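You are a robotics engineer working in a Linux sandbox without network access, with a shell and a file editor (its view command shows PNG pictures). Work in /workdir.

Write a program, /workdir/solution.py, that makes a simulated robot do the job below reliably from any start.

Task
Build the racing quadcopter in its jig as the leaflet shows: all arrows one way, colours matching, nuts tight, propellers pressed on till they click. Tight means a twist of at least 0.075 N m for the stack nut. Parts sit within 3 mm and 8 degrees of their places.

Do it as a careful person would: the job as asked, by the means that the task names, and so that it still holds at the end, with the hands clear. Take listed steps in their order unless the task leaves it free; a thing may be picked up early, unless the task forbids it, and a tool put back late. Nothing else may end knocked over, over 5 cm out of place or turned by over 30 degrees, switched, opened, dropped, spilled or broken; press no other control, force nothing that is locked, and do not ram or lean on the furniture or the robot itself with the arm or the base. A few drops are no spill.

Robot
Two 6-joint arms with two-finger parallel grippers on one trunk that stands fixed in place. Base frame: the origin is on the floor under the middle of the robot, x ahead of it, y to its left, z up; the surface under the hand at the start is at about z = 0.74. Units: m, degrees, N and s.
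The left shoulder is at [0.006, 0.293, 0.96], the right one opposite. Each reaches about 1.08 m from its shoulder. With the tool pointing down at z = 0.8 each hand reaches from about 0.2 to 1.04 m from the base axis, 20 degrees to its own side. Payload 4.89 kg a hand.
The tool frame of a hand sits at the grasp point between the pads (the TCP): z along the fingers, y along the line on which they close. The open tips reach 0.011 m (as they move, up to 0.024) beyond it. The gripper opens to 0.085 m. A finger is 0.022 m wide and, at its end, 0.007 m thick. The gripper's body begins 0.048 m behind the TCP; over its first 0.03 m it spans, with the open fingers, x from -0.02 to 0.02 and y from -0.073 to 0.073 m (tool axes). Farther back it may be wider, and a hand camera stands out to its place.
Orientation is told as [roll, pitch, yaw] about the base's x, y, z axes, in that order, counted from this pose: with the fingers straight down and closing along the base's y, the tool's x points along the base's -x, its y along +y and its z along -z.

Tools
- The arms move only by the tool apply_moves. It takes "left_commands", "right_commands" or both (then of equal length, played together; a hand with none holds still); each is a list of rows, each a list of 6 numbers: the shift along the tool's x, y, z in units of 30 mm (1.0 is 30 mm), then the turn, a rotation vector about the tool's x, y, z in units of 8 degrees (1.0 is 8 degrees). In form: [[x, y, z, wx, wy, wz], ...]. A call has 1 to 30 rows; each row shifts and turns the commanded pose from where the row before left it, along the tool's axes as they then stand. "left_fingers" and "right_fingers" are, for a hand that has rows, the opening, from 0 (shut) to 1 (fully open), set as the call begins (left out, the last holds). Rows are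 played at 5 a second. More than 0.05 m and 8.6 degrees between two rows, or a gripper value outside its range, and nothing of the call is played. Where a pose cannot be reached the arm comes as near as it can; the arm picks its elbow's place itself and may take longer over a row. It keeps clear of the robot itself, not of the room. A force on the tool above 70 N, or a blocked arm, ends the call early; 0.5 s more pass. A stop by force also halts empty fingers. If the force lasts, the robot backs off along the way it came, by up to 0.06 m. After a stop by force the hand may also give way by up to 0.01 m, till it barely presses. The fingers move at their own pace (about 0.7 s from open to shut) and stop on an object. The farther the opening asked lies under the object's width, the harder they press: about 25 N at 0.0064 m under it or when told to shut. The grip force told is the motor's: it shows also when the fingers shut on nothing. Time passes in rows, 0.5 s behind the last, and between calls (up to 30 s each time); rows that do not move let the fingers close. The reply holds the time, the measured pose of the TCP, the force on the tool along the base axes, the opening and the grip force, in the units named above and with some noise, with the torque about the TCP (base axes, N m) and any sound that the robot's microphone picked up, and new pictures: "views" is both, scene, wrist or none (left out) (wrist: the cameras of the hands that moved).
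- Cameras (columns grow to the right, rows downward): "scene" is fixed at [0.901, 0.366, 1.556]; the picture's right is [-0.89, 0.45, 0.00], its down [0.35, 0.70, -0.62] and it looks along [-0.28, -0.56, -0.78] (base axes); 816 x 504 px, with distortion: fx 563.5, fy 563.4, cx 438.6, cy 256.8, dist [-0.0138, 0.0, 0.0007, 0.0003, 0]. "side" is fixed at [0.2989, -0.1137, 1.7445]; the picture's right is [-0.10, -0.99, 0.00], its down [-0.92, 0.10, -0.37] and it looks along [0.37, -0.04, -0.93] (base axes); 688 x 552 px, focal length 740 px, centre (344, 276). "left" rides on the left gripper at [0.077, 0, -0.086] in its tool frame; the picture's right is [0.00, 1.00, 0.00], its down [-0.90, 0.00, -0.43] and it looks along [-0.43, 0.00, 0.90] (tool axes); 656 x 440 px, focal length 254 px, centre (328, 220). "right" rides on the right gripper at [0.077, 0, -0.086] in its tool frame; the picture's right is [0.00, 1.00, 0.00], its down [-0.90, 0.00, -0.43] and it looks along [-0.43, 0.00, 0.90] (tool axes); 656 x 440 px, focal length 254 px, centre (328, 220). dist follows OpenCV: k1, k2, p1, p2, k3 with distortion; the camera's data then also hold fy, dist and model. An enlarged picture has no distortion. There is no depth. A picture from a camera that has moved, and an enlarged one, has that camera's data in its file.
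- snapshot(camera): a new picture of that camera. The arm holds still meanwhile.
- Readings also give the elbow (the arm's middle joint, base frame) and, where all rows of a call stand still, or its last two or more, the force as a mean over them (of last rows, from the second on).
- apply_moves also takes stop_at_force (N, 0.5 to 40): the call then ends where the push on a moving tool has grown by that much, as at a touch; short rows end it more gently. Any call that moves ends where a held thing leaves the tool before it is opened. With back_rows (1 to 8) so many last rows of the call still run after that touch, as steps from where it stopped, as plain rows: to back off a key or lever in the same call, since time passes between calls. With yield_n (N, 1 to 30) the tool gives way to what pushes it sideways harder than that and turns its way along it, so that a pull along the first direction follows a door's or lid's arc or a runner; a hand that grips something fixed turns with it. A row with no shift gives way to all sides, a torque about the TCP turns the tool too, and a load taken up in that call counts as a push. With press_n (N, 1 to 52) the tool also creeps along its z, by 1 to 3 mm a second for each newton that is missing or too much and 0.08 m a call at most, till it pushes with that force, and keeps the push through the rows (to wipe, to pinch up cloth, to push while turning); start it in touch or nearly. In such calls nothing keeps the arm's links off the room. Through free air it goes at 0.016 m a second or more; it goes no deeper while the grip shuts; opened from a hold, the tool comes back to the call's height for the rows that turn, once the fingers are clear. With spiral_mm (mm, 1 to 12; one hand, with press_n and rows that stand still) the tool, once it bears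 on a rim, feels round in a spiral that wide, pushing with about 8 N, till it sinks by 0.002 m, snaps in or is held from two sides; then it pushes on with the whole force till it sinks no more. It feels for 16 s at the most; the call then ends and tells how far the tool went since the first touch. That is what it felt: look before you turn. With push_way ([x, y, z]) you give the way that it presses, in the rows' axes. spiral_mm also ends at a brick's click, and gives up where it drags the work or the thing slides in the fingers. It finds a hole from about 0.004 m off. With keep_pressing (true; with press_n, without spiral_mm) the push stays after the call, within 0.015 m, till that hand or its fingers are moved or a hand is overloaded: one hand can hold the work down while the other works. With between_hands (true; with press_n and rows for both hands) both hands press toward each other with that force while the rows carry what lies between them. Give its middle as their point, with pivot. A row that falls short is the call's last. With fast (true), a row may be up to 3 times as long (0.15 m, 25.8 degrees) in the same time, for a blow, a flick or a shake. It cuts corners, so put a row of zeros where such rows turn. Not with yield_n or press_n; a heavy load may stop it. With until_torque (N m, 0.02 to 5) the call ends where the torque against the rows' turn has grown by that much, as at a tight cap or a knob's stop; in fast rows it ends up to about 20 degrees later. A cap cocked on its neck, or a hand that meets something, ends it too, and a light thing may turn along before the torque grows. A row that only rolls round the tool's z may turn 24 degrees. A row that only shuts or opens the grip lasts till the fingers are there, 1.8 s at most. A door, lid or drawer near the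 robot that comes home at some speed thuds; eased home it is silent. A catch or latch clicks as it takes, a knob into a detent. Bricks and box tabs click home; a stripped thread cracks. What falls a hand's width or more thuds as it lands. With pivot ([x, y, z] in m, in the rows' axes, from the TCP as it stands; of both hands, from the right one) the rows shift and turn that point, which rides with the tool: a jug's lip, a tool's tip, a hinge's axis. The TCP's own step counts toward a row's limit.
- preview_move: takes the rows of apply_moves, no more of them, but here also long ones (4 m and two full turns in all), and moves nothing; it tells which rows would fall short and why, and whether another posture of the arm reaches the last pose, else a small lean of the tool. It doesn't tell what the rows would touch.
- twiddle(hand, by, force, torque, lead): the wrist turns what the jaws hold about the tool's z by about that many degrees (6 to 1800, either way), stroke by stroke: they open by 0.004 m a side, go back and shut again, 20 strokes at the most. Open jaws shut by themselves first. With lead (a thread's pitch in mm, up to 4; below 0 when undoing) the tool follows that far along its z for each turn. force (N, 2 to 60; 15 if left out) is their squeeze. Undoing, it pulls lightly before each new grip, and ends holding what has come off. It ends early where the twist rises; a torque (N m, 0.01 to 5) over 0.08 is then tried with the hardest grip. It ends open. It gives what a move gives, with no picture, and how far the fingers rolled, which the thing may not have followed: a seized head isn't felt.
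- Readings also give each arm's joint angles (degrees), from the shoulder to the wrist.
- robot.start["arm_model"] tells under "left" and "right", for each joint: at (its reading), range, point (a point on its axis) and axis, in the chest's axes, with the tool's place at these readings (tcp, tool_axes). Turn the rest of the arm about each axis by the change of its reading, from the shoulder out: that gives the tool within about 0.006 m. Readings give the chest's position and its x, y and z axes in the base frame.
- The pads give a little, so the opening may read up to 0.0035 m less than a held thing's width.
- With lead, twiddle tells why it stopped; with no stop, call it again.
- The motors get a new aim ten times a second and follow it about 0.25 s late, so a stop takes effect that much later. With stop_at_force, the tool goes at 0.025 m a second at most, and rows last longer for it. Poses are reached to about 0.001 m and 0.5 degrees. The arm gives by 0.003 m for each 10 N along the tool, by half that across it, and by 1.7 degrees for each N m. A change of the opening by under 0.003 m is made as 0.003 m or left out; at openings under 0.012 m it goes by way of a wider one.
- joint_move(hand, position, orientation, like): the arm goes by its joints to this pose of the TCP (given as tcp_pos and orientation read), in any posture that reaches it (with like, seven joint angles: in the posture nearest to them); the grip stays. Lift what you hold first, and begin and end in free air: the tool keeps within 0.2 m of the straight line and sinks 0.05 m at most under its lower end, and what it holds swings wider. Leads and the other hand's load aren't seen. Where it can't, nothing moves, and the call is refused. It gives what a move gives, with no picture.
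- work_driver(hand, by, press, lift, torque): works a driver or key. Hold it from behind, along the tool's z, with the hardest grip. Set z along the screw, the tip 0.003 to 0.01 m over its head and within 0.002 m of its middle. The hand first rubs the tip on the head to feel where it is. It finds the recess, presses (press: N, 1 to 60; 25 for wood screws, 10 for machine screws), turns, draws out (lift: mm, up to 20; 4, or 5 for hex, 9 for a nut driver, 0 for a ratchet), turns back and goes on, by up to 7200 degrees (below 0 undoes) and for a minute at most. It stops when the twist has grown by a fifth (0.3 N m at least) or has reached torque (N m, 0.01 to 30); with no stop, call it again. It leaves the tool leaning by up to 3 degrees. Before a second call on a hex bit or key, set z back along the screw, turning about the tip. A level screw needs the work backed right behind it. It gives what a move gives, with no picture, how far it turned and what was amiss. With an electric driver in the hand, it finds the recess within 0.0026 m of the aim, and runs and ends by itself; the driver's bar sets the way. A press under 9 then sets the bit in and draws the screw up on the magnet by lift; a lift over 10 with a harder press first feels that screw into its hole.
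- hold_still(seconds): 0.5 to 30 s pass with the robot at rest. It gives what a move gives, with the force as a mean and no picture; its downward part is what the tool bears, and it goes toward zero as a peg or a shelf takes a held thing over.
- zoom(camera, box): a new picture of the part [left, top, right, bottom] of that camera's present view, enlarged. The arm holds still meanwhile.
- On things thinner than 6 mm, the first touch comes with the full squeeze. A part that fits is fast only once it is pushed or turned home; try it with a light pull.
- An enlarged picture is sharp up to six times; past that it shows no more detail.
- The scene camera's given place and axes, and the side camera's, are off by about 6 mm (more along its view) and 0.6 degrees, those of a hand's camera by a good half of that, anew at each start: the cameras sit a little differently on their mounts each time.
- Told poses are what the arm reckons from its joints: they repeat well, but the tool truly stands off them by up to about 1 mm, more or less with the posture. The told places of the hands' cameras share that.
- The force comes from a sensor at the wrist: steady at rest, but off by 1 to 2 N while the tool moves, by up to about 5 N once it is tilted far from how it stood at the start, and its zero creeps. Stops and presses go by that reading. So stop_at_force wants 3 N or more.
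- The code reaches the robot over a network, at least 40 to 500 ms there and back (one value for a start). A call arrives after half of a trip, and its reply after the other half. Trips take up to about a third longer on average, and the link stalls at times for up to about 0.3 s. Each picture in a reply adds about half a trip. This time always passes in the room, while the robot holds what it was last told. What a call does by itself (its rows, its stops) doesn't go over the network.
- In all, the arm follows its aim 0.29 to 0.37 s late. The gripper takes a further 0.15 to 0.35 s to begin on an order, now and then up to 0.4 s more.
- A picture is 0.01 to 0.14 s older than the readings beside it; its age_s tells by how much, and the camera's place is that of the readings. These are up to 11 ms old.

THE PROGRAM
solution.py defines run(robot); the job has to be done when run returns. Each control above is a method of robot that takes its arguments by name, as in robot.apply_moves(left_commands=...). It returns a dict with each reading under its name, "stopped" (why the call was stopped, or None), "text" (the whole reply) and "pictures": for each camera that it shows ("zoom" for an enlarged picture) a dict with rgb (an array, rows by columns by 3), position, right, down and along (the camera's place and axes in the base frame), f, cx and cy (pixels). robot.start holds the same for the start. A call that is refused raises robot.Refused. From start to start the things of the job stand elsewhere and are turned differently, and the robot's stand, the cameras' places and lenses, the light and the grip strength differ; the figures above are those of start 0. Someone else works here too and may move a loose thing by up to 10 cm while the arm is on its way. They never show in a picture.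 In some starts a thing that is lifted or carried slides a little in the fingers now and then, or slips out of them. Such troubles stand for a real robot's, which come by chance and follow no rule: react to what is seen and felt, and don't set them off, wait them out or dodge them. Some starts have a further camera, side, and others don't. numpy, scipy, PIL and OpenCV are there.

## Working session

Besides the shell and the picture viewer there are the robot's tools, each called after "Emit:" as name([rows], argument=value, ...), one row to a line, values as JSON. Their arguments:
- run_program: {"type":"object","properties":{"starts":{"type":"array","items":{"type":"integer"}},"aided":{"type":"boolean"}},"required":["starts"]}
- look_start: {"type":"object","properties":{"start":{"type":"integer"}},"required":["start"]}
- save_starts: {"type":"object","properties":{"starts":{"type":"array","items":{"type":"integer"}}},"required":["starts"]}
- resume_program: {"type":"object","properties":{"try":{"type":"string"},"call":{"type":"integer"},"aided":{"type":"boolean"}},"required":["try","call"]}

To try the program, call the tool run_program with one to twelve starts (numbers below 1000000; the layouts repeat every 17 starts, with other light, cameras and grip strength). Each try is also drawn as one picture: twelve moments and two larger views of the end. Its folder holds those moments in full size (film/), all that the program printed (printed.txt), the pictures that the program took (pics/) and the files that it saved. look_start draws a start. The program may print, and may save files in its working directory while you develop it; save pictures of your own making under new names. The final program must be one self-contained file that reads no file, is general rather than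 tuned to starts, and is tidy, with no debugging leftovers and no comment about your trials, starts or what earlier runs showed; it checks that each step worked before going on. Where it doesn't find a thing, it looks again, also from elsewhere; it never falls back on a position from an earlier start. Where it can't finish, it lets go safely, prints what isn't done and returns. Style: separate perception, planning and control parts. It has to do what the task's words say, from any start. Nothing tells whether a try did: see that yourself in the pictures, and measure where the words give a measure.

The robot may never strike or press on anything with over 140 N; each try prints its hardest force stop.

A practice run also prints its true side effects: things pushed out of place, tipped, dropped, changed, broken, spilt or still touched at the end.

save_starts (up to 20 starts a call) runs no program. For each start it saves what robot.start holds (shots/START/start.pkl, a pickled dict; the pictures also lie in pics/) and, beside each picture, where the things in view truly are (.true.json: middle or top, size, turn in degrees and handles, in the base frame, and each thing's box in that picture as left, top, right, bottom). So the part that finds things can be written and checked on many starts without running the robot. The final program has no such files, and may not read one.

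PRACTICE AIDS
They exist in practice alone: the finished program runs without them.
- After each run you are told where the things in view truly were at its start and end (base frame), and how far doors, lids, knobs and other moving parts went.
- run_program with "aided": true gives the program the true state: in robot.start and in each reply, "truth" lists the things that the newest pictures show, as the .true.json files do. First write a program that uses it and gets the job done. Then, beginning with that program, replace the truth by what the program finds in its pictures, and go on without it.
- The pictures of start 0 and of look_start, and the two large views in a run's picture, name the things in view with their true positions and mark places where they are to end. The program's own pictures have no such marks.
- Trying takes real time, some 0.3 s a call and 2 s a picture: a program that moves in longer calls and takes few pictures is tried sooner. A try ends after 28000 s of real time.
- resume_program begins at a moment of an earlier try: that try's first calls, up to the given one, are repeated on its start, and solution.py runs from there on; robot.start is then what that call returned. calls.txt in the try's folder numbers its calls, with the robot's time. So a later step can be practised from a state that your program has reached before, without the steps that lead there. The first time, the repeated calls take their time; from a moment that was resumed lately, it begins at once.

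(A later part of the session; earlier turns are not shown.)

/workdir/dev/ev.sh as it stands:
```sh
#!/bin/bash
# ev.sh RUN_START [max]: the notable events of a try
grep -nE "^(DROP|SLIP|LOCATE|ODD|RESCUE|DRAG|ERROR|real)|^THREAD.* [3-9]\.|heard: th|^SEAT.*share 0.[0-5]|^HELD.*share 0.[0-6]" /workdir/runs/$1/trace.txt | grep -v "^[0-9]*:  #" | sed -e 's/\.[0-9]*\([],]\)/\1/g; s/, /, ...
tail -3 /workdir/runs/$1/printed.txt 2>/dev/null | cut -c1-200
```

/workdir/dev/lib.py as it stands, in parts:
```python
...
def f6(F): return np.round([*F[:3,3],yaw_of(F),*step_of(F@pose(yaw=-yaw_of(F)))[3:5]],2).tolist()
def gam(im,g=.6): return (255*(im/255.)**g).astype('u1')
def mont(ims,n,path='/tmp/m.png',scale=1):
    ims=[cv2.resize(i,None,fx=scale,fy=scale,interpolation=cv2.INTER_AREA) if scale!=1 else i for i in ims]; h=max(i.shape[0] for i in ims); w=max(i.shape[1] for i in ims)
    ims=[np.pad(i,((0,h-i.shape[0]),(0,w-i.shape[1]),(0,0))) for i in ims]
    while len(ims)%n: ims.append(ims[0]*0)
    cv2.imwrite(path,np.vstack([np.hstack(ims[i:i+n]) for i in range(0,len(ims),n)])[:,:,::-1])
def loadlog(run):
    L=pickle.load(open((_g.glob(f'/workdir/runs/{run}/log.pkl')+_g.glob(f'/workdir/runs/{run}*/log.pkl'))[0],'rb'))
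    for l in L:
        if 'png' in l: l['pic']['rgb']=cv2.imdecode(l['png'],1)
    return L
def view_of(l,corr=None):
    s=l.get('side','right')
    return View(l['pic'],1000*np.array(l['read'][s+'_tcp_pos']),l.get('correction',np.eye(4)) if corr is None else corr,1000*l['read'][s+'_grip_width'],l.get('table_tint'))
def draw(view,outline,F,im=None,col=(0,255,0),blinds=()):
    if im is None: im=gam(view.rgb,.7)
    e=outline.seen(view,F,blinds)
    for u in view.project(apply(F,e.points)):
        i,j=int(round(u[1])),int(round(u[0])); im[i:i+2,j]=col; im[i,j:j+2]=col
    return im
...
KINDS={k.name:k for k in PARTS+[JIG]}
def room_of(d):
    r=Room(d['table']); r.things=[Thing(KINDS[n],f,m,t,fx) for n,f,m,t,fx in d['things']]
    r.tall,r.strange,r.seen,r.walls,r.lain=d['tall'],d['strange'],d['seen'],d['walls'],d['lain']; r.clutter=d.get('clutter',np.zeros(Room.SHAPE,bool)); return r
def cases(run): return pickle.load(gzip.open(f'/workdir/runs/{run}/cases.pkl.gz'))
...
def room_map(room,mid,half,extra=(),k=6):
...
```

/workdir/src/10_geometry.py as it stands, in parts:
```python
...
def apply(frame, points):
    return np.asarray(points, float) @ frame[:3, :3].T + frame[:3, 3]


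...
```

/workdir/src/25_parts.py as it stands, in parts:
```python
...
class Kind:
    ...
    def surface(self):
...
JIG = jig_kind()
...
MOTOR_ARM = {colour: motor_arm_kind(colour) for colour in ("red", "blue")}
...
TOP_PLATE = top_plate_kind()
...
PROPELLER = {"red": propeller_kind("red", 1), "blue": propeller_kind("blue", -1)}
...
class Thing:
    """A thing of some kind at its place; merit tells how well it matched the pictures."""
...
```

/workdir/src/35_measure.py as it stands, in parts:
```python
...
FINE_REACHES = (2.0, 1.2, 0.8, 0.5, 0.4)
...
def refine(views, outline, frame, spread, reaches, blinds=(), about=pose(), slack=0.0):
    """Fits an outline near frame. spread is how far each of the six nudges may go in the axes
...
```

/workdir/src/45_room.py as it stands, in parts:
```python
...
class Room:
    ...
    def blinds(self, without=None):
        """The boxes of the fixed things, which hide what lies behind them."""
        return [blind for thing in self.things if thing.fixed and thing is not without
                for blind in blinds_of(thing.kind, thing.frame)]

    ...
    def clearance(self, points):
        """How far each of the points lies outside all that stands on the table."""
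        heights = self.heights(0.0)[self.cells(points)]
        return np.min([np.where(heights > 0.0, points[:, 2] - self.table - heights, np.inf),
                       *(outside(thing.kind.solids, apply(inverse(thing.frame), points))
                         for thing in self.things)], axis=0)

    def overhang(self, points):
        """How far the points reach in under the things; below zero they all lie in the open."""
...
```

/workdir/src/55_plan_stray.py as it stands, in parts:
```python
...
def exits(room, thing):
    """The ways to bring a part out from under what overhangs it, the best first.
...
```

```bash
cd /workdir; for n in 78 76; do echo == $n; dev/ev.sh 031_start$n 200 | cut -c1-150 | grep -v "e -0" | tail -24; done
```

```text
== 78
170:DROP blue motor arm 1.00
172:SLIP blue motor arm [675,-138,825,-108,0,-0]
180:LOCATE blue motor arm [666,-119,769,-103,9,-0] tilt 10 e 0.41 f 0.96 b 0.17 s 0.83
182:RESCUE blue motor arm right [640,-227,781,106,0,-3] [714,-3,774,20,-4,11] 2
202:LOCATE blue motor arm [821,-22,739,170,-0,-0] tilt 0 e 0.40 f 1.14 b 0.00 s 0.84
312:DROP blue motor arm nook 15 -53 z 25
314:SLIP blue motor arm [570,-298,764,35,-0,-0]
322:LOCATE blue motor arm [565,-288,748,29,-0,-0] tilt 1 e 0.32 f 0.79 b 0.08 s 0.84
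324:RESCUE blue motor arm right [654,-230,779,-30,-0,-0] [755,30,771,20,0,0] 0
344:LOCATE blue motor arm [746,-76,738,80,0,-0] tilt 1 e 0.46 f 1.17 b 0.00 s 0.87
404:DROP speed controller 1.00
406:SLIP speed controller [725,-182,828,-102,0,0]
419:ODD speed controller []
454:ODD speed controller []
497:ODD speed controller [[354,-113],[304,-325],[268,-93],[269,167],[259,-316],[477,458],[1023,450]]
560:ERROR Traceback (most recent call last):
576:real 742
Stopped by Trouble('a speed controller was not found'). Not fitted: speed controller, spacer sleeve, spacer sleeve, spacer sleeve, spacer sleeve, flig
== 76
1212:SLIP red propeller [706,-252,807,-62,-0,0]
1220:LOCATE red propeller [689,-258,760,1,-18,-17] tilt 25 e 0.48 f 1.17 b 0.21 s 0.97
1222:DRAG red propeller right [691,-259,799,-139,0,0] [-38,0,0]
1236:LOCATE red propeller [683,-258,758,0,-17,-15] tilt 23 e 0.47 f 1.17 b 0.17 s 0.97
1238:DRAG red propeller right [685,-259,797,-125,0,0] [-24,0,0]
1252:LOCATE red propeller [674,-257,757,-2,-14,-13] tilt 20 e 0.47 f 1.17 b 0.15 s 0.98
1254:DRAG red propeller right [676,-260,795,-111,0,0] [-24,0,0]
1268:LOCATE red propeller [670,-257,757,177,-13,-13] tilt 19 e 0.49 f 1.17 b 0.17 s 0.96
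1270:DRAG red propeller right [672,-258,795,-141,0,0] [-24,0,0]
1285:LOCATE red propeller [665,-256,755,-3,-8,-12] tilt 15 e 0.49 f 1.15 b 0.18 s 0.97
1287:DRAG red propeller right [665,-257,792,-128,0,0] [-12,-3,0]
1304:LOCATE red propeller [656,-254,753,173,-2,-11] tilt 12 e 0.48 f 1.14 b 0.22 s 0.97
1306:DRAG red propeller right [655,-255,790,-145,0,0] [-12,-3,0]
1320:LOCATE red propeller [653,-256,749,-8,-0,-0] tilt 1 e 0.49 f 1.11 b 0.18 s 0.97
1322:DRAG red propeller right [651,-255,786,-101,0,0] [-6,-10,0]
1336:LOCATE red propeller [647,-266,748,171,-0,-0] tilt 0 e 0.53 f 1.24 b 0.23 s 0.99
1338:DRAG red propeller right [648,-267,785,-147,0,0] [-3,12,0]
1352:LOCATE red propeller [644,-255,749,-8,-0,0] tilt 1 e 0.54 f 1.13 b 0.15 s 0.99
1354:DRAG red propeller right [642,-254,786,-131,0,0] [6,-10,0]
1371:LOCATE red propeller [649,-265,748,171,-0,-0] tilt 0 e 0.54 f 1.24 b 0.15 s 0.98
1373:DRAG red propeller right [651,-266,785,-132,0,0] [-6,10,0]
1380:ERROR Traceback (most recent call last):
1394:real 3097
Stopped by Trouble('a fallen red propeller could not be stood up'). Not fitted: red propeller, blue propeller.
```

```bash
cd /workdir; dev/ev.sh 031_start79 300 | cut -c1-150 | grep -v "e -0" | grep -E "prop|real" | head -50; grep -nE "^TARGET.*arm" runs/031_start79/trace.txt | head -6 | cut -c1-120
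```

```text
1392:LOCATE red propeller [549,-312,747,2,-90,-5] tilt 91 e 0.45 f 0.83 b 0.00 s 0.93
1394:RESCUE red propeller right [548,-306,766,3,-0,-0] [489,-256,800,35,36,-52] 90
1414:LOCATE red propeller [563,-205,751,86,154,-92] tilt 180 e 0.71 f 1.38 b 0.00 s 0.96
1416:RESCUE red propeller right [556,-209,766,31,20,-33] [525,-169,789,81,-75,11] 64
1436:LOCATE red propeller [526,-154,739,69,-0,-0] tilt 0 e 0.60 f 1.30 b 0.00 s 0.98
1486:DROP blue propeller nook 109 40 z 56
1488:SLIP blue propeller [728,-396,795,-12,0,-0]
1496:LOCATE blue propeller [690,-387,742,-134,19,10] tilt 22 e 0.49 f 1.02 b 0.11 s 0.96
1498:RESCUE blue propeller right [694,-399,770,-132,11,17] [578,-462,770,-19,-4,-11] 2
1518:LOCATE blue propeller [576,-461,739,-19,-0,0] tilt 0 e 0.62 f 1.28 b 0.00 s 0.99
1566:DROP red propeller nook -109 40 z 10
1568:SLIP red propeller [778,-183,749,-13,0,0]
1576:LOCATE red propeller [779,-184,740,-13,0,-0] tilt 1 e 0.48 f 1.03 b 0.14 s 0.98
1584:LOCATE red propeller [779,-185,738,-13,0,-0] tilt 0 e 0.47 f 1.03 b 0.14 s 0.98
1586:DRAG red propeller right [778,-184,775,-142,0,0] [37,10,0]
1603:LOCATE red propeller [814,-175,738,-13,0,0] tilt 0 e 0.47 f 1.10 b 0.00 s 0.99
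1683:SEAT blue propeller [-0,-0,0,0,0,0] s 0.33
1691:LOCATE blue propeller [807,-223,786,131,-3,3] tilt 5 e 0.50 f 1.01 b 0.24 s 0.96
1693:RESCUE blue propeller right [809,-221,814,131,-3,3] [864,-102,767,12,0,0] 0
1712:LOCATE blue propeller [862,-101,737,25,-0,-0] tilt 1 e 0.61 f 1.26 b 0.00 s 0.99
1741:LOCATE blue propeller [864,-101,738,-161,-0,0] tilt 0 e 0.61 f 1.30 b 0.00 s 0.99
1770:LOCATE blue propeller [864,-103,737,-161,-0,0] tilt 0 e 0.62 f 1.27 b 0.00 s 0.99
1799:LOCATE blue propeller [864,-102,737,-167,-0,0] tilt 0 e 0.62 f 1.25 b 0.00 s 0.99
1828:LOCATE blue propeller [864,-102,737,-167,-0,-0] tilt 0 e 0.61 f 1.18 b 0.00 s 0.99
1857:LOCATE blue propeller [864,-102,738,-167,-0,0] tilt 0 e 0.62 f 1.28 b 0.00 s 0.99
1886:LOCATE blue propeller [864,-102,738,-167,-0,0] tilt 0 e 0.63 f 1.30 b 0.00 s 1.00
1915:LOCATE blue propeller [864,-102,738,12,-0,0] tilt 0 e 0.62 f 1.29 b 0.00 s 1.00
1944:LOCATE blue propeller [864,-102,737,-167,-0,0] tilt 1 e 0.61 f 1.24 b 0.00 s 0.99
1973:LOCATE blue propeller [864,-102,737,-167,-0,0] tilt 0 e 0.61 f 1.18 b 0.00 s 0.99
2002:LOCATE blue propeller [864,-102,738,12,-0,0] tilt 0 e 0.62 f 1.29 b 0.00 s 0.99
2031:LOCATE blue propeller [865,-102,738,12,-0,0] tilt 0 e 0.62 f 1.29 b 0.00 s 0.99
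2060:LOCATE blue propeller [864,-102,738,-167,-0,0] tilt 0 e 0.62 f 1.30 b 0.00 s 0.99
2089:LOCATE blue propeller [865,-102,738,12,-0,0] tilt 0 e 0.62 f 1.29 b 0.00 s 0.99
2101:real 4046
Stopped by Trouble('a blue propeller could not be fitted'). Not fitted: blue propeller.
1450:TARGET red motor arm [-0.38, 1.3, -0.04, -0.94, 0.0, 0.0] share 0.90 sup 85
1532:TARGET blue motor arm [-0.6, 1.06, -0.03, -0.59, 0.0, 0.0] share 0.96 sup 100
1633:TARGET red motor arm [-2.83, 0.18, 0.01, -1.13, 0.0, 0.0] share 0.86 sup 67
1666:TARGET blue motor arm [-3.13, 0.68, 0.03, -1.86, 0.0, 0.0] share 0.92 sup 84
1726:TARGET blue motor arm [-4.88, 1.89, -0.0, -2.19, 0.0, 0.0] share 0.20 sup -97
1755:TARGET blue motor arm [-2.49, 1.08, 0.03, -2.01, 0.0, 0.0] share 0.22 sup -93
```

```bash
cd /workdir; sed -n 1630,1700p runs/031_start79/trace.txt | cut -c1-200 | grep -vE "pic[0-9]" | head -64
```

```text
  #1259 t=3179.9 apply r 6  p=[651.8, -189.7, 834.8] o=[0.0, -0.3, 33.7] F=[0.4, 0.5, -0.3] w=15.9 g=36.3
HELD red propeller [0.27, 0.07, -0.32, -0.06, 0.58, 0.26] share 0.88 sup 97
TARGET red motor arm [-2.83, 0.18, 0.01, -1.13, 0.0, 0.0] share 0.86 sup 67
  #1261 t=3183.3 apply r 2  p=[654.1, -188.6, 824.5] o=[-0.6, -0.6, 32.7] F=[0.0, 0.6, -0.2] w=15.9 g=35.6
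  #1262 t=3184.9 apply r 4 {'stop_at_force': 8.0} p=[654.8, -188.6, 816.1] o=[-0.6, -0.5, 32.7] F=[0.7, 0.1, 0.8] w=15.9 g=35.9 stopped in row 4 (right hand): the force on the tool changed by as much 
DEPTH red propeller [0.19, -0.33, 0.86, -0.03, 0.08, -0.24]
  #1263 t=3187.3 apply r 8 {'press_n': 26.0} p=[655.2, -188.1, 814.8] o=[-0.6, -0.6, 32.6] F=[-5.2, -1.0, 24.2] w=15.9 g=35.9 heard: snap
  #1264 t=3188.9 apply r 4  p=[655.2, -188.2, 814.9] o=[-0.6, -0.8, 32.6] F=[0.5, 0.2, 8.6] w=15.9 g=35.9
  #1265 t=3190.4 apply r 4  p=[655.2, -187.9, 815.1] o=[-0.8, -0.3, 32.7] F=[-0.7, 0.5, 4.6] w=15.9 g=36.0
  #1266 t=3191.9 apply r 4  p=[654.6, -188.0, 815.1] o=[-0.8, -0.2, 32.7] F=[1.2, 0.7, 0.2] w=15.9 g=35.9
  #1267 t=3192.9 apply r 1 {'stop_at_force': 7.0} p=[655.9, -187.7, 814.9] o=[-0.8, -0.1, 32.6] F=[-0.7, 0.0, -0.3] w=15.9 g=35.9
STRAIGHT red motor arm -1.7 -1.3
  #1268 t=3194.8 apply r 4 {'right_fingers': 0.258} p=[656.0, -187.7, 814.9] o=[-0.8, -0.1, 32.6] F=[0.5, 0.2, -0.4] w=21.5 g=0.0
  #1269 t=3196.4 apply r 4  p=[656.4, -187.7, 869.2] o=[-0.8, -0.1, 32.5] F=[0.3, 0.4, -0.8] w=21.5 g=0.0
SEAT red propeller [0.6, -0.19, 0.02, -0.78, 0.45, 0.99] share 0.97 sup 135
  #1271 t=3199.2 apply r 7 {'right_fingers': 1.0} p=[801.3, -127.5, 942.6] o=[0.1, 16.5, 0.3] F=[0.5, 0.0, -0.5] w=85.1 g=0.1
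  #1273 t=3201.8 apply r 8 {'right_fingers': 1.0} p=[647.7, -281.1, 988.2] o=[0.3, -22.2, 0.0] F=[0.3, 0.8, -0.4] w=85.1 g=0.0
  #1275 t=3205.2 apply r 8 {'right_fingers': 1.0} p=[807.7, -440.8, 933.5] o=[0.0, 19.1, -0.1] F=[1.0, 0.0, -0.3] w=85.1 g=0.1
  #1277 t=3210.1 apply r 15 {'right_fingers': 0.281} p=[713.1, -607.3, 821.8] o=[0.0, -0.2, -93.4] F=[0.2, 0.4, -0.5] w=24.1 g=0.0
CONFIRM blue propeller [-0.58, -1.15, -0.0, 0.09, 0.0, 0.0] share 1.00 sup 148
UPRIGHT blue propeller 193 136
  #1279 t=3211.8 apply r 2  p=[713.8, -606.9, 782.7] o=[-0.1, -0.2, -93.8] F=[0.5, 0.0, 0.2] w=24.1 g=0.1
  #1280 t=3213.5 apply r 5 {'stop_at_force': 5.0} p=[714.0, -607.0, 767.0] o=[-0.1, -0.2, -93.9] F=[0.2, 0.2, 0.0] w=24.1 g=0.1
  #1281 t=3215.5 apply r 4 {'right_fingers': 0.0} p=[714.0, -607.0, 767.0] o=[-0.1, -0.2, -93.4] F=[0.2, 0.4, -0.6] w=15.9 g=35.9
GRASP blue propeller [0.35, -0.09, -0.0, 0.08, -0.0, 0.0] share 0.92 sup 110
  #1283 t=3216.9 apply r 2  p=[714.3, -607.2, 805.5] o=[-0.1, 0.2, -93.4] F=[0.1, 0.3, -1.0] w=15.9 g=35.7
  #1284 t=3220.6 apply r 14  p=[806.0, -218.0, 836.4] o=[0.0, -0.3, -55.4] F=[0.1, -0.2, -0.2] w=15.9 g=35.6
HELD blue propeller [-0.1, 0.1, -0.16, 0.12, 1.06, -0.19] share 0.93 sup 115
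TARGET blue motor arm [-3.13, 0.68, 0.03, -1.86, 0.0, 0.0] share 0.92 sup 84
  #1286 t=3224.1 apply r 2  p=[806.8, -221.1, 824.7] o=[0.9, -0.5, -57.2] F=[0.3, 0.2, 0.4] w=15.5 g=35.8
  #1287 t=3225.2 apply r 2  p=[806.5, -221.0, 825.9] o=[0.9, -0.5, -57.2] F=[0.0, 0.3, 0.0] w=15.5 g=36.0
  #1288 t=3226.3 apply r 2  p=[806.5, -221.1, 824.9] o=[1.1, -0.1, -57.2] F=[0.3, -0.1, 0.2] w=15.5 g=35.3
  #1289 t=3227.5 apply r 2  p=[805.6, -221.4, 824.7] o=[1.0, -0.6, -57.2] F=[0.3, 0.6, -0.2] w=15.5 g=35.9
  #1290 t=3229.0 apply r 4 {'stop_at_force': 8.0} p=[805.5, -220.5, 815.8] o=[1.0, -0.6, -57.2] F=[-0.8, 0.1, 5.3] w=15.5 g=36.3
DEPTH blue propeller [-0.45, -0.19, 0.24, -0.04, 0.04, -0.21]
  #1291 t=3231.4 apply r 8 {'press_n': 26.0} p=[806.3, -220.4, 814.4] o=[1.5, -0.4, -57.3] F=[-4.3, -0.6, 23.9] w=15.5 g=35.5 heard: snap
  #1292 t=3232.9 apply r 4  p=[806.4, -220.4, 814.5] o=[1.2, -0.4, -57.3] F=[0.4, 0.1, 10.5] w=15.5 g=35.6
  #1293 t=3234.5 apply r 4  p=[806.3, -220.4, 814.5] o=[1.1, -0.4, -57.3] F=[1.7, 0.5, 4.9] w=15.5 g=36.0
  #1294 t=3236.0 apply r 4  p=[805.9, -220.5, 814.6] o=[1.1, -0.3, -57.3] F=[1.5, 0.4, 3.1] w=15.5 g=35.9
  #1295 t=3237.6 apply r 4  p=[806.0, -220.5, 814.6] o=[0.9, -0.3, -57.3] F=[0.4, 0.2, 2.4] w=15.5 g=35.7
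  #1296 t=3238.6 apply r 1 {'stop_at_force': 7.0} p=[806.4, -222.0, 814.7] o=[0.9, -0.2, -57.4] F=[0.2, 2.6, 2.4] w=15.5 g=35.9
STRAIGHT blue motor arm -2.5 -1.5
  #1297 t=3240.6 apply r 4 {'right_fingers': 0.258} p=[806.8, -223.1, 813.7] o=[0.9, -0.2, -57.4] F=[0.5, 0.9, -0.3] w=21.5 g=0.1
  #1298 t=3242.1 apply r 4  p=[806.9, -223.0, 868.2] o=[0.9, -0.2, -57.4] F=[0.2, 0.0, -0.9] w=21.5 g=0.0
SEAT blue propeller [-0.14, -0.05, 0.1, 0.48, 0.16, 0.4] share 0.33 sup -99
  #1300 t=3245.5 apply r 10 {'right_fingers': 1.0} p=[800.3, -127.5, 942.9] o=[0.2, 16.1, 0.3] F=[0.9, -0.1, -0.8] w=85.1 g=0.0
  #1302 t=3248.1 apply r 8 {'right_fingers': 1.0} p=[647.9, -281.3, 988.8] o=[0.0, -22.3, 0.3] F=[0.0, 0.6, -0.2] w=85.1 g=0.1
  #1304 t=3250.9 apply r 8 {'right_fingers': 1.0} p=[808.7, -442.0, 932.6] o=[-0.2, 19.2, 0.0] F=[0.7, -0.3, -0.8] w=85.1 g=0.1
CASE blue propeller 44
LOCATE blue propeller [807.39, -223.5, 786.54, 131.02, -3.14, 3.99] tilt 5 edges 0.50 filled 1.01 before 0.24 share 0.96 sup 486
PLAN blue propeller 16
RESCUE blue propeller right [809.32, -221.97, 814.31, 131.02, -3.14, 3.99] [864.0, -102.0, 767.61, 12.66, 0.0, 0.0] 0
  #1306 t=3263.6 apply r 19 {'right_fingers': 0.375} p=[810.7, -221.0, 861.2] o=[5.2, -0.3, 131.0] F=[0.6, -0.4, 0.0] w=31.8 g=0.1
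  #1307 t=3264.7 apply r 2  p=[811.0, -221.1, 831.8] o=[5.2, -0.4, 130.8] F=[0.8, 0.4, 0.0] w=31.8 g=0.0
  #1308 t=3266.5 apply r 5 {'stop_at_force': 4.0} p=[810.2, -222.3, 814.5] o=[5.1, -0.4, 130.8] F=[0.4, -0.2, 0.0] w=31.8 g=0.2
  #1309 t=3268.6 apply r 4 {'right_fingers': 0.0} p=[810.2, -222.3, 814.7] o=[5.1, -0.3, 130.8] F=[0.3, 0.0, 0.4] w=16.3 g=35.4
  #1310 t=3270.5 apply r 4 {'stop_at_force': 8.0} p=[809.7, -221.2, 829.7] o=[4.7, -0.2, 131.3] F=[0.8, 0.4, -4.6] w=16.3 g=35.9
  #1311 t=3274.5 apply r 16  p=[863.7, -101.5, 806.1] o=[-0.2, 0.0, 12.7] F=[0.3, 0.2, -0.4] w=15.5 g=35.7 heard: pop
  #1312 t=3275.4 apply r 1  p=[864.1, -102.8, 793.1] o=[-0.2, 0.0, 12.8] F=[0.6, 0.4, -0.2] w=15.5 g=35.5
```

```bash
cd /workdir; sed -n 396,420p runs/031_start78/trace.txt | cut -c1-170 | grep -vE "apply"; sed -n 1660,1692p runs/031_start79/trace.txt | grep pic; cat > /tmp/a.py <<'E'
exec(open('/workdir/dev/lib.py').read())
L=loadlog('031_start78'); C,P=cases('031_start78')
c=[c for c in C if c['kind']=='speed controller'][0]
mont([gam(L[i]['pic']['rgb'],.7) for i in c['pics']+c['ref'][:1]],2)
print([i for i,d in enumerate(C) if d['kind']=='speed controller' and d['ref']])
E
python3 /tmp/a.py
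```

```text
  #306 pic100 right f=930.7
GRASP speed controller [-0.46, -0.05, -0.05, -0.14, -0.0, -0.0] share 1.00 sup 246
DROP speed controller 1.00
SLIP speed controller [725.82, -182.22, 828.57, -102.32, 0.04, 0.2]
  #312 pic101 right f=411.5
  #314 pic102 right f=433.2
  #316 pic103 right f=395.5
CASE speed controller 4
LOCATE speed controller [717.01, -200.1, 774.46, 127.89, -97.5, -146.34] tilt 176 edges -0.09 filled 0.35 before 0.32 share 0.48 sup -139
  #318 pic104 right f=456.7
  #320 pic105 right f=456.2
ODD speed controller []
  #1282 pic383 right f=521.5
  #1285 pic384 right f=547.7
  #1299 pic385 right f=656.6
  #1301 pic386 right f=404.5
  #1303 pic387 right f=448.6
  #1305 pic388 right f=396.0
[4, 5, 13]
```

View /tmp/m.png

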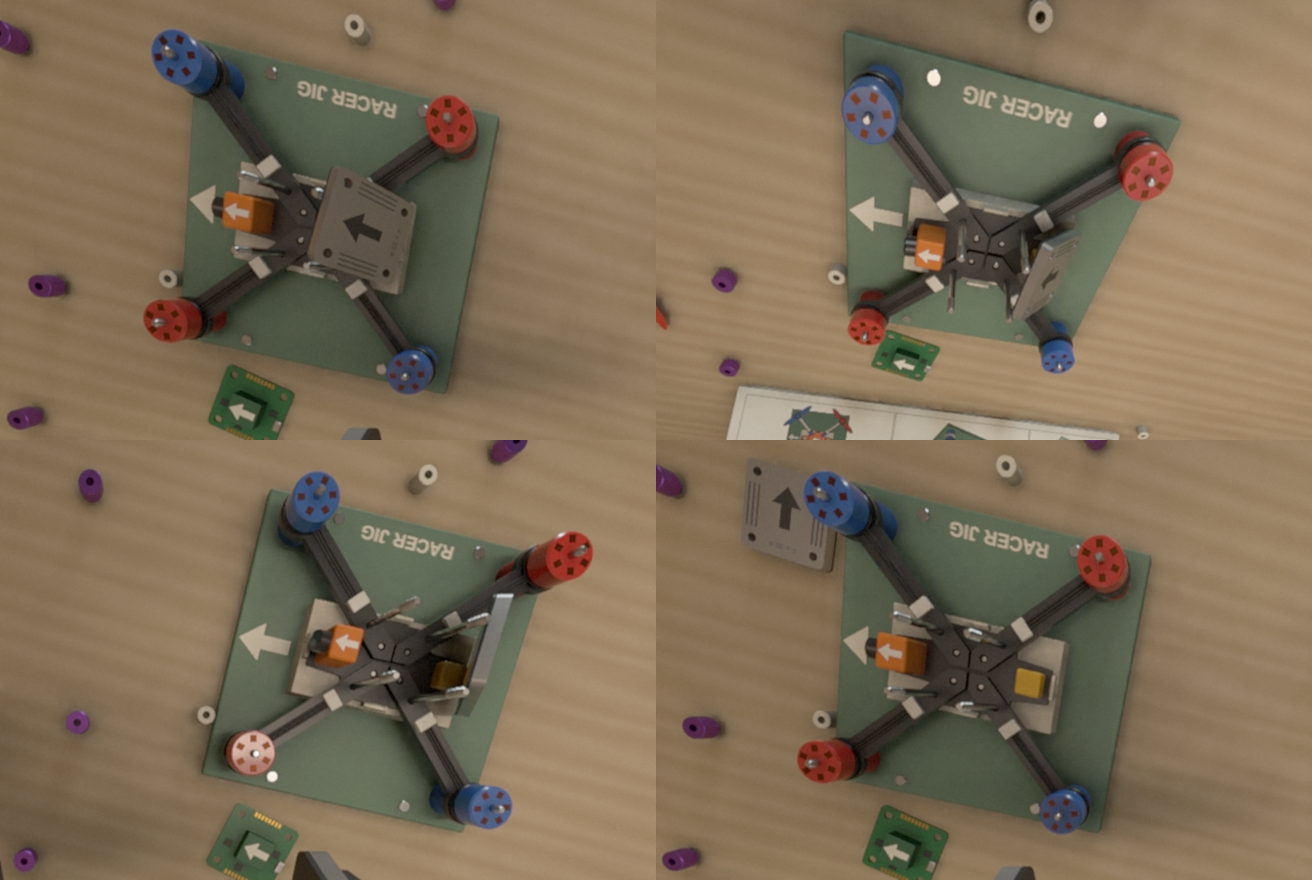

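```bash
cd /workdir; cat > /tmp/a.py <<'E'
exec(open('/workdir/dev/lib.py').read())
L=loadlog('031_start79'); C,P=cases('031_start79')
c=C[44]; r=room_of(c['room']); print(f6(c['seats'][0]),c['pics'],c['ref'])
v=view_of(L[385]); im=draw(v,PROPELLER['blue'].outline,c['seats'][0])
mont([gam(L[384]['pic']['rgb'],.7),im,gam(L[c['ref'][0]]['pic']['rgb'],.7),gam(L[386]['pic']['rgb'],.7)],2)
for pics in (c['ref'],c['pics']):
    vs=[view_of(L[i]) for i in pics]; print(pics)
    for t in r.things:
        if t.fixed and (t.kind in (TOP_PLATE,JIG) or t.kind in MOTOR_ARM.values() or t.kind in PROPELLER.values()):
            f=refine(vs,t.kind.outline,t.frame,[2,2,2,3,3,3],(5,4,3,*FINE_REACHES),r.blinds(t),slack=0.3)
            print('  ',t.kind.name,f6(t.frame)[:4],f6(f.frame),round(f.share,2))
E
python3 /tmp/a.py
```

```text
[806.82, -222.24, 787.97, 122.84, 0.0, 0.0] [386, 387, 388] [379, 380, 381]
[379, 380, 381]
   jig [714.44, -281.22, 739.57, -103.07] [714.71, -281.48, 739.23, -102.98, -0.18, -0.02] 0.97
   red motor arm [715.47, -279.51, 763.87, -59.0] [714.69, -281.08, 763.91, -57.51, -0.46, -0.59] 0.9
   blue motor arm [713.06, -277.34, 763.87, -145.99] [714.35, -280.07, 762.76, -147.54, -0.39, 0.49] 0.83
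   red motor arm [715.27, -281.18, 763.87, 122.56] [714.85, -281.37, 764.73, 121.74, 0.22, -0.23] 0.88
   blue motor arm [714.15, -282.05, 763.87, 32.84] [714.28, -281.15, 763.29, 32.75, 0.03, -0.34] 0.94
   top plate [714.89, -281.39, 791.77, -101.34] [715.06, -280.94, 790.99, -102.84, -0.42, -0.91] 0.95
   red propeller [772.4, -373.78, 787.97, 31.26] [773.55, -373.67, 787.76, 33.18, 0.0, -0.19] 0.98
   blue propeller [621.3, -339.89, 787.97, -58.03] [620.93, -339.42, 787.85, -58.06, -0.67, 0.76] 0.98
   red propeller [656.52, -188.04, 787.97, 31.79] [657.24, -187.7, 786.79, 31.73, -1.32, -0.73] 0.95
[386, 387, 388]
   jig [714.44, -281.22, 739.57, -103.07] [715.05, -281.31, 738.76, -103.09, 0.11, -0.15] 0.87
   red motor arm [715.47, -279.51, 763.87, -59.0] [714.63, -281.23, 763.75, -57.43, -0.25, -1.2] 0.91
   blue motor arm [713.06, -277.34, 763.87, -145.99] [714.78, -280.07, 762.23, -147.77, 0.29, 0.69] 0.81
   red motor arm [715.27, -281.18, 763.87, 122.56] [714.37, -281.38, 764.91, 121.67, 0.22, -0.1] 0.82
   blue motor arm [714.15, -282.05, 763.87, 32.84] [713.48, -281.51, 765.32, 32.13, -0.54, -0.21] 0.68
   top plate [714.89, -281.39, 791.77, -101.34] [715.69, -281.33, 790.85, -103.13, 0.14, 0.59] 0.73
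   red propeller [772.4, -373.78, 787.97, 31.26] [773.0, -373.66, 787.72, 32.46, 1.5, 1.52] 0.89
   blue propeller [621.3, -339.89, 787.97, -58.03] [620.2, -338.49, 788.97, -58.19, -0.25, 0.13] 0.74
   red propeller [656.52, -188.04, 787.97, 31.79] [657.61, -186.91, 785.81, 31.97, -1.42, -0.54] 0.87
```

View /tmp/m.png

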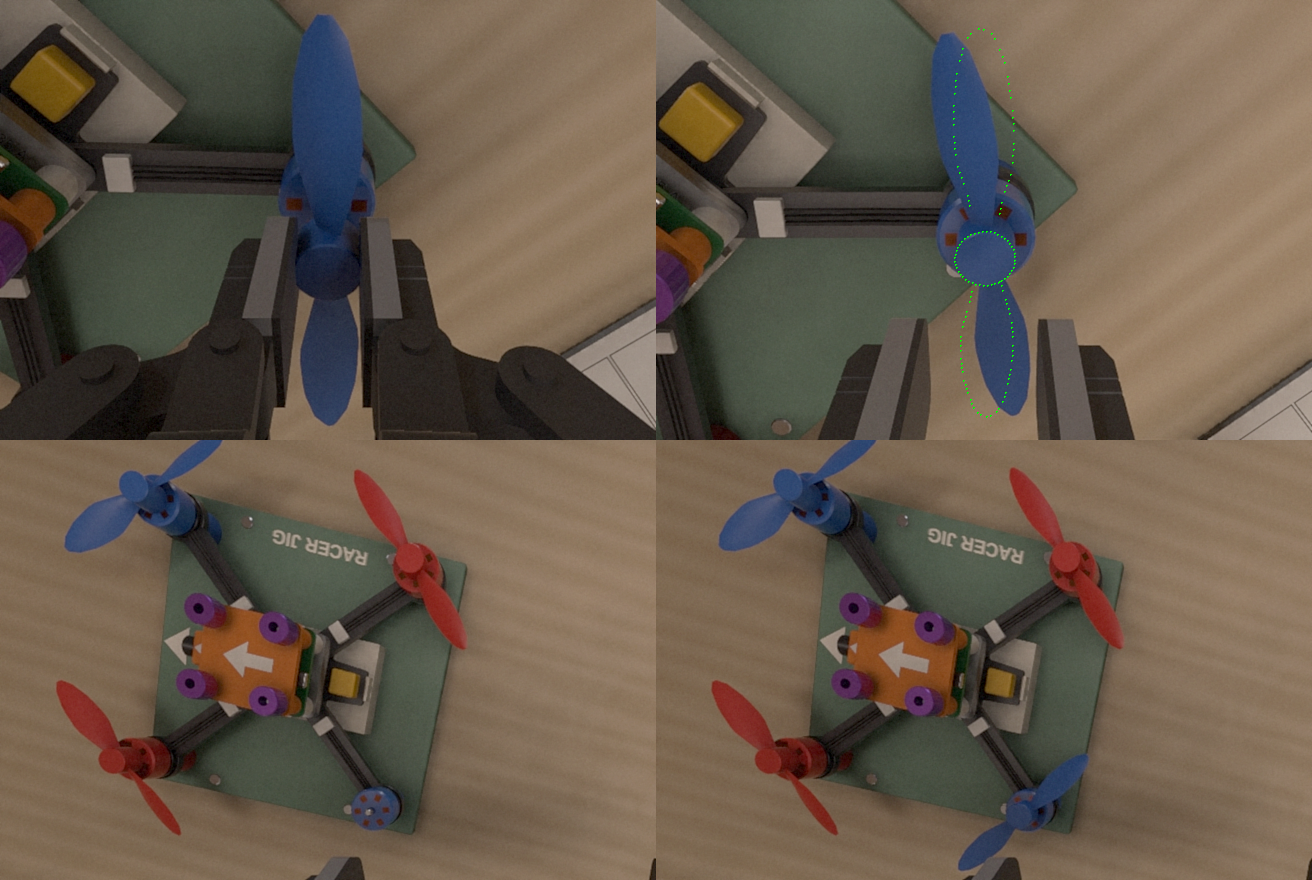

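```bash
cd /workdir; cat dev/t_why.py; export OMP_NUM_THREADS=1 OPENBLAS_NUM_THREADS=1; grep -n "^PLAN" runs/031_start76/trace.txt | tail -10 | tr '\n' ' '
```

```text
exec(open('/workdir/dev/lib.py').read())
import collections
def why(p):
    kind=KINDS[p['kind']]; thing=Thing(kind,p['frame']); room=room_of(p['room']); arms=arms_of(p)
    for rn,r in (('all',room),('fixed',room.without_loose())):
        for an,arm in zip('RL',arms):
            t=time.time(); pinch=plan_pinch(r,arm,thing,p['spurned'])
            s=plan_setting(room,arm,thing,pinch) if pinch else None
            print(rn,an,'pinch',pinch and (f6(pinch.frame),pinch.width,pinch.opening,round(tilt_of(thing.frame@pinch.frame))),'setting',s is not None and round(float(slant(s@inverse(pinch.frame)))),round(time.time()-t,1))
    c=collections.Counter(); r=room.without_loose(); arm=arms[0]
    for cost,hold,frame in pinch_options(thing):
        H=thing.frame@frame; key=(hold.width,round(hold.frame[0,3]))
        if apply(H,hand_skin(round(hold.width)))[:,2].min()<room.table+.8: c[key,'table']+=1; continue
        if kind.shape(apply(frame,hand_skin(round(hold.width+6)))).min()<.8: c[key,'part']+=1; continue
        if not arm.reaches(H,12): c[key,'reach']+=1; continue
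        c[key,'room' if not spacing(r,arm,H,hold.width+6) else 'ok']+=1
    print(dict(c))
for a in sys.argv[1:]:
    run,_,i=a.partition(':'); C,P=cases(run); why(P[int(i or -1)])
1221:PLAN red propeller 10 1237:PLAN red propeller 11 1253:PLAN red propeller 12 1269:PLAN red propeller 13 1286:PLAN red propeller 14 1305:PLAN red propeller 15 1321:PLAN red propeller 16 1337:PLAN red propeller 17 1353:PLAN red propeller 18 1372:PLAN red propeller 19 
```

```bash
cd /workdir; export OMP_NUM_THREADS=1 OPENBLAS_NUM_THREADS=1; (python3 dev/t_why.py 031_start76:10 031_start76:17 031_start76:18 > /tmp/w.txt 2>&1 &); cat > /tmp/a.py <<'E'
exec(open('/workdir/dev/lib.py').read())
L=loadlog('031_start76'); C,P=cases('031_start76')
ims=[]
for i in (10,17,18):
    p=P[i]; r=room_of(p['room']); k=KINDS[p['kind']]; pts=apply(p['frame'],k.surface.points)
    th=Thing(k,p['frame']); e=exits(r,th); print(i,r.overhang(pts[:600]),r.clearance(pts[:600]).min(),len(e),[x[-1].round().tolist() for x in e[:8] if x])
    ims.append(room_map(r,(665,-230),110,[(pts,(255,0,0))],k=6))
ims.append(gam(L[C[-1]['pics'][1]]['pic']['rgb'],.7))
mont(ims,2)
E
python3 /tmp/a.py; sleep 45; cat /tmp/w.txt
```

```text
10 -0.12343617615738367 -1.6615311696682404 20 [[-6.0, 10.0, 3.0], [-8.0, 8.0, 3.0], [-10.0, 6.0, 3.0], [-12.0, 3.0, 3.0], [-12.0, 0.0, 3.0], [-12.0, -3.0, 3.0], [0.0, 0.0, 20.0], [6.0, 10.0, 10.0]]
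17 1.2341655552765474 -0.11853054400114615 17 [[0.0, 12.0, 3.0], [-3.0, 12.0, 3.0], [0.0, 12.0, 10.0], [-3.0, 12.0, 10.0], [6.0, 10.0, 20.0], [3.0, 12.0, 20.0], [0.0, 12.0, 20.0], [-3.0, 12.0, 20.0]]
18 -2.6077578752275485 0.6049200769595018 1 []
all R pinch None setting False 3.2
all L pinch None setting False 3.5
fixed R pinch None setting False 3.2
fixed L pinch None setting False 3.5
{((15.9, 0), 'room'): 220, ((15.9, 0), 'reach'): 227, ((15.9, 0), 'table'): 33}
all R pinch None setting False 2.6
all L pinch None setting False 2.5
fixed R pinch None setting False 2.6
fixed L pinch None setting False 2.6
{((15.9, 0), 'reach'): 177, ((15.9, 0), 'room'): 230, ((15.9, 0), 'table'): 113}
all R pinch None setting False 2.0
all L pinch None setting False 1.8
fixed R pinch None setting False 2.1
fixed L pinch None setting False 1.9
{((15.9, 0), 'room'): 263, ((15.9, 0), 'reach'): 153, ((15.9, 0), 'table'): 104}
```

View /tmp/m.png

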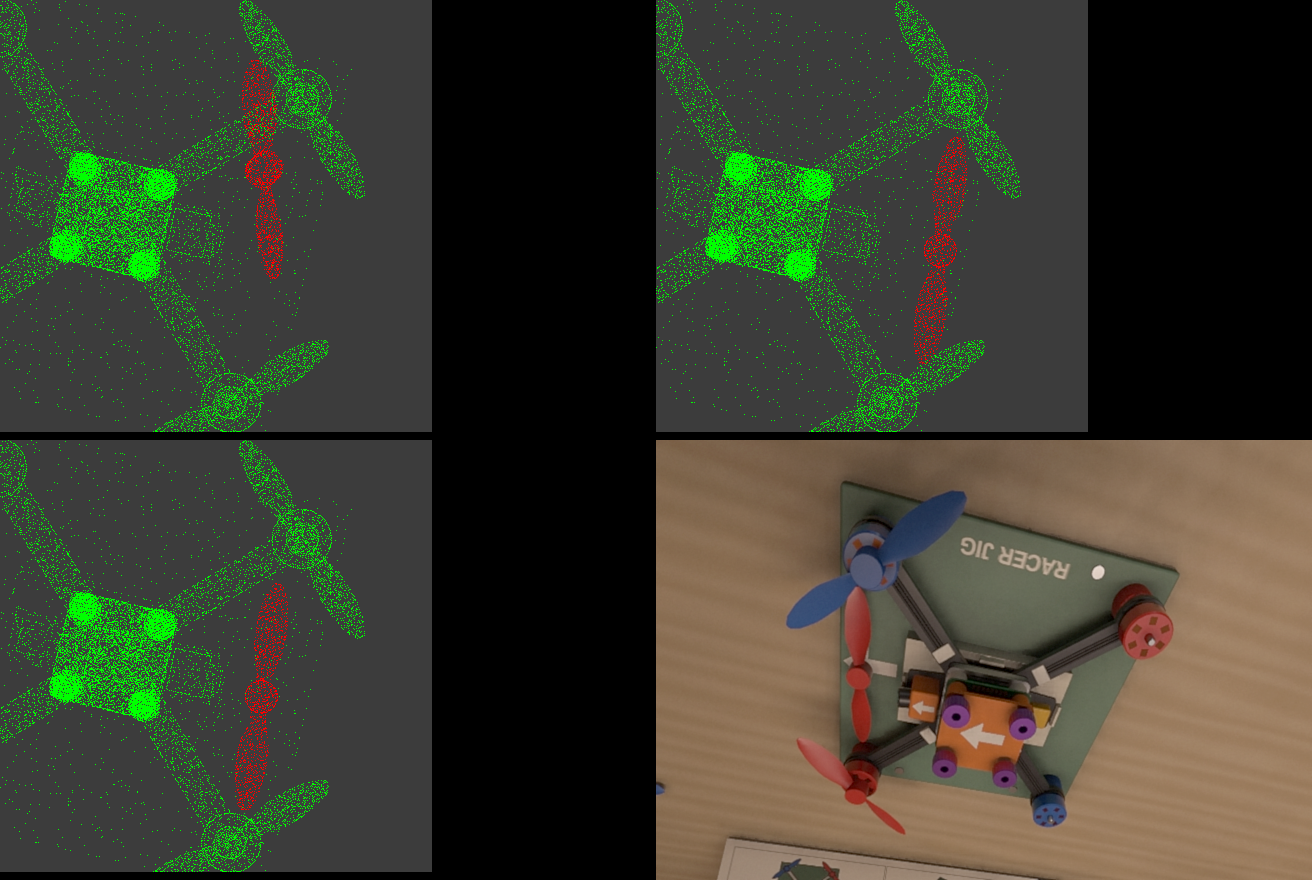

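```bash
cd /workdir; sed -n 112,176p src/25_parts.py; sed -n 268,320p src/25_parts.py; sed -n 1,70p src/15_robot.py
```

```text
                solid.y + b * solid.b + solid.radius * math.sin(turn))
               for quarter, (a, b) in enumerate([(1, 1), (-1, 1), (-1, -1), (1, -1)])
               for turn in np.pi / 2 * (quarter + np.linspace(0.0, 1.0, count + 2))]
    return [corner for corner, last in zip([*corners, corners[0]], [corners[-2], *corners])
            if math.dist(corner, last) > 0.01]


def rim_at(solid, *heights):
    return [(*corner, z) for corner in rim_of(solid) for z in heights]


def bores(places, radius, shade=EITHER, count=20):
    """The mouths of holes in an underside."""
    return [moved(circle(0, 0, 0, radius, shade, BELOW, count), pose(x, y) @ leaning(180))
            for x, y in places]


def pinches(x, z, width, turns, offsets=(0.0,)):
    return [Hold(pose(x, 0.0, z, turn) @ pose(x=offset), width)
            for turn in turns for offset in offsets]


def flat_pinches(height, places=(0.0,)):
    """Holds by the top and the underside."""
    return [Hold(nudge([x, 0.0, height / 2, roll, 0.0, 0.0]), height)
            for x in places for roll in (90.0, -90.0)]


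def block(x0, x1, half_width, foot, top):
    return Solid((x0 + x1) / 2, 0.0, (x1 - x0) / 2, half_width, 0.0, foot, top)


def drum(x, y, radius, foot, top):
    return Solid(x, y, 0.0, 0.0, radius, foot, top)


def board(foot, top):
    return Solid(0.0, 0.0, 23.0, 23.0, 4.0, foot, top)


def patch(x, y, a, b, z, shade, gap=2.0):
    return moved(rectangle(-a, a, b, z, shade, gap=gap), pose(x, y))


def board_rim(foot, top):
    return joined([moved(chain([(27, -23), (27, 23)], foot, top), pose(yaw=turn))
                   for turn in (0, 90, 180, 270)])


def jig_kind():
    pieces = [arrow(61.1, 80.9, 97.5, 4.9, 13.3, 9.0, LIGHTER)]
    for turn in (0, 180):
        pieces += [moved(line((*a, JIG_BED), (*b, JIG_BED), LIGHTER), pose(yaw=turn))
                   for a, b in (((11, -31.1), (56.2, -31.1)), ((56.2, -31.1), (56.2, -11)),
                                ((56.2, 11), (56.2, 31.1)), ((56.2, 31.1), (11, 31.1)))]
    solids = [block(-99.5, 99.5, 99.5, 0, 9), block(-56.2, 56.2, 31.1, 9, JIG_BED)]
    for a, b in CORNERS:
        pieces += [circle(78.1 * a, 78.1 * b, 24.1, 11.8, side=FAR, count=30),
                   circle(78.1 * a, 78.1 * b, 9.0, 11.8, side=NEAR, count=30)]
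        solids.append(drum(78.1 * a, 78.1 * b, 12, 9, 24.1))
    solids += [Solid(54.3 * sign, 0, 1.8, 8.5, 0, JIG_BED, 27) for sign in (1, -1)]
    solids += [Solid(0, 29.3 * sign, 8.5, 1.8, 0, JIG_BED, 27) for sign in (1, -1)]
    return Kind("jig", "pale green", Outline(pieces), solids, symmetry=360)


                [drum(0, 0, 7.9, 0, 13)], symmetry=0, grip=Grip(0.0, 15.7, 3.0, ANY_TURN),
                holds=pinches(0.0, 7.5, 15.7, ANY_TURN) + flat_pinches(13.0),
                underside=bores([(0, 0)], 2.73, DARKER, 32) + bores([(0, 0)], 5.2),
                body=[drum(0, 0, 5.3, 0, 3), drum(0, 0, 7.8, 3, 13)])


def propeller_kind(colour, twist):
    blade = [(10, 3.55, 2.8), (16, 4.95, 3.05), (24, 7.2, 3.55), (32, 7.65, 3.3), (40, 7.2, 2.7),
             (48, 5.85, 1.85), (54, 3.95, 1.15), (57, 1.6, 0.5)]
    rim = [(x, -y, 6.2 - twist * z) for x, y, z in blade] \
        + [(x, y, 6.2 + twist * z) for x, y, z in reversed(blade)]
    pieces = [moved(line(a, b, side=ALWAYS), pose(yaw=turn))
              for a, b in zip(rim, rim[1:]) for turn in (0, 180)]
    pieces.append(circle(0, 0, 12.4, 7.9, count=48))
    solids = [drum(0, 0, 8, 0, 12.4), Solid(0, 0, 50, 0.5, 7, 2.5, 10)]

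    def blades(points):
        x, y, z = np.moveaxis(points, -1, 0)
        half, rise = (np.interp(np.abs(x), *np.transpose(blade)[[0, column]]) for column in (1, 2))
        off_blade = np.abs(z - 6.2 - twist * np.sign(x) * y * rise / half) - 0.8
        return np.max([off_blade, np.abs(y) - half, np.abs(x) - 57.0], axis=0)

    return Kind(f"{colour} propeller", colour, Outline(pieces), solids, symmetry=180,
                grip=Grip(0.0, 15.9, 2.5, (0, 180)),
                holds=pinches(0.0, 6.2, 15.9, (0, 180)) + flat_pinches(12.4),
                underside=bores([(0, 0)], 2.7, DARKER, 48) + bores([(0, 0)], 7.9, EITHER, 48),
                body=solids[:1], blades=blades)


JIG = jig_kind()
BOTTOM_PLATE = bottom_plate_kind()
MOTOR_ARM = {colour: motor_arm_kind(colour) for colour in ("red", "blue")}
SPEED_CONTROLLER = speed_controller_kind()
SLEEVE = sleeve_kind()
FLIGHT_CONTROLLER = flight_controller_kind()
TOP_PLATE = top_plate_kind()
NUT = nut_kind()
PROPELLER = {"red": propeller_kind("red", 1), "blue": propeller_kind("blue", -1)}
BOARDS = (SPEED_CONTROLLER, FLIGHT_CONTROLLER, TOP_PLATE)
PARTS = [BOTTOM_PLATE, *MOTOR_ARM.values(), SPEED_CONTROLLER, SLEEVE, FLIGHT_CONTROLLER, TOP_PLATE,
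         NUT, *PROPELLER.values()]


def blinds_of(kind, frame):
    """The thing's solids as boxes that hide what lies behind them."""
    return [(frame @ pose(s.x, s.y, (s.foot + s.top) / 2),
             np.array([s.a + s.radius, s.b + s.radius, (s.top - s.foot) / 2])) for s in kind.solids]


def extent_of(kind, frame, margin=0.0):
    """The corners of the thing's solids, grown sideways by the margin."""
    return apply(frame, [(s.x + i * (s.a + s.radius + margin),
                          s.y + j * (s.b + s.radius + margin), z)
# ======================================================================================
# The robot's shape
# ======================================================================================

FULL_OPENING = 85.0
MOST_ROWS = 30
ROW_UNITS = np.array([-1 / 30, 1 / 30, -1 / 30, -1 / 8, 1 / 8, -1 / 8])
PICTURE_SIZE = np.array([656, 440])
FOCAL_LENGTH = 253.8
CAMERA = np.array([[0.0, 0.9026, 0.4305, -76.75], [1.0, 0.0, 0.0, 0.0],
                   [0.0, 0.4305, -0.9026, 86.4], [0.0, 0.0, 0.0, 1.0]])


def tip_depth(opening):
    """How far the finger tips reach beyond the grasp point."""
    return math.sqrt(57.15 ** 2 - (opening / 2 - 5.0) ** 2) - 32.4


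def box(x0, x1, y0, y1, z0, z1):
    low, high = np.array([x0, y0, z0], float), np.array([x1, y1, z1], float)
    return (low + high) / 2, np.abs(high - low) / 2


def placed_boxes(frame, boxes):
    return [(frame @ pose(*middle), half) for middle, half in boxes]


def finger_boxes(opening, grow=0.0):
    """Boxes round the fingers and their links, in the hand's axes."""
    inner, tip = opening / 2, -tip_depth(opening)
    boxes = []
    for sign in (1, -1):
        boxes += [box(-11, 11, sign * inner, sign * (inner + 6.6), tip, tip + 38),
                  box(-8, 8, sign * (inner + 6), sign * (inner + 13), tip + 6, tip + 38),
                  box(-14, 14, sign * inner, sign * (inner + 32), tip + 39, tip + 62),
                  box(-20, 20, sign * min(inner, 8), sign * max(inner + 32, 66), tip + 62, 100)]
    return [(middle, half + grow) for middle, half in boxes]


def skin(boxes, gap):
    """Points on the faces of boxes, at most gap apart."""
    points = []
    for middle, half in boxes:
        steps = [np.linspace(-1, 1, math.ceil(2 * size / gap) + 1) for size in half]
        grid = np.stack(np.meshgrid(*steps), -1).reshape(-1, 3)
        points.append(middle + half * grid[np.abs(grid).max(1) == 1])
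    return np.concatenate(points)


@lru_cache(maxsize=None)
def hand_skin(opening):
    """Points all over a hand and its camera, in the hand's axes."""
    fingers = finger_boxes(opening)
    body = [box(-38, 56, -43, 43, 76, 160), box(-104, -38, -17, 17, 78, 140)]
    return np.concatenate([skin(fingers[0::4] + fingers[1::4], 4.5), skin(fingers[2::4], 7.0),
                           skin(fingers[3::4] + body, 17.0)])


class Arm:
    """What an arm can reach, from the robot's own arm model."""

    ROLL_RANGE = 165.0
    OVERHANG = 50.0             # of the forearm, beyond the first wrist joint
    GIRTH = 48.0 * unit(skin([box(-1, 1, -1, 1, -1, 1)], 1.0))

    def __init__(self, model, chest):
        points = 1000.0 * (np.array(model["point"]) + chest)
        across = np.array(model["axis"][1])
        tcp = 1000.0 * (np.array(model["tcp"]) + chest)
```

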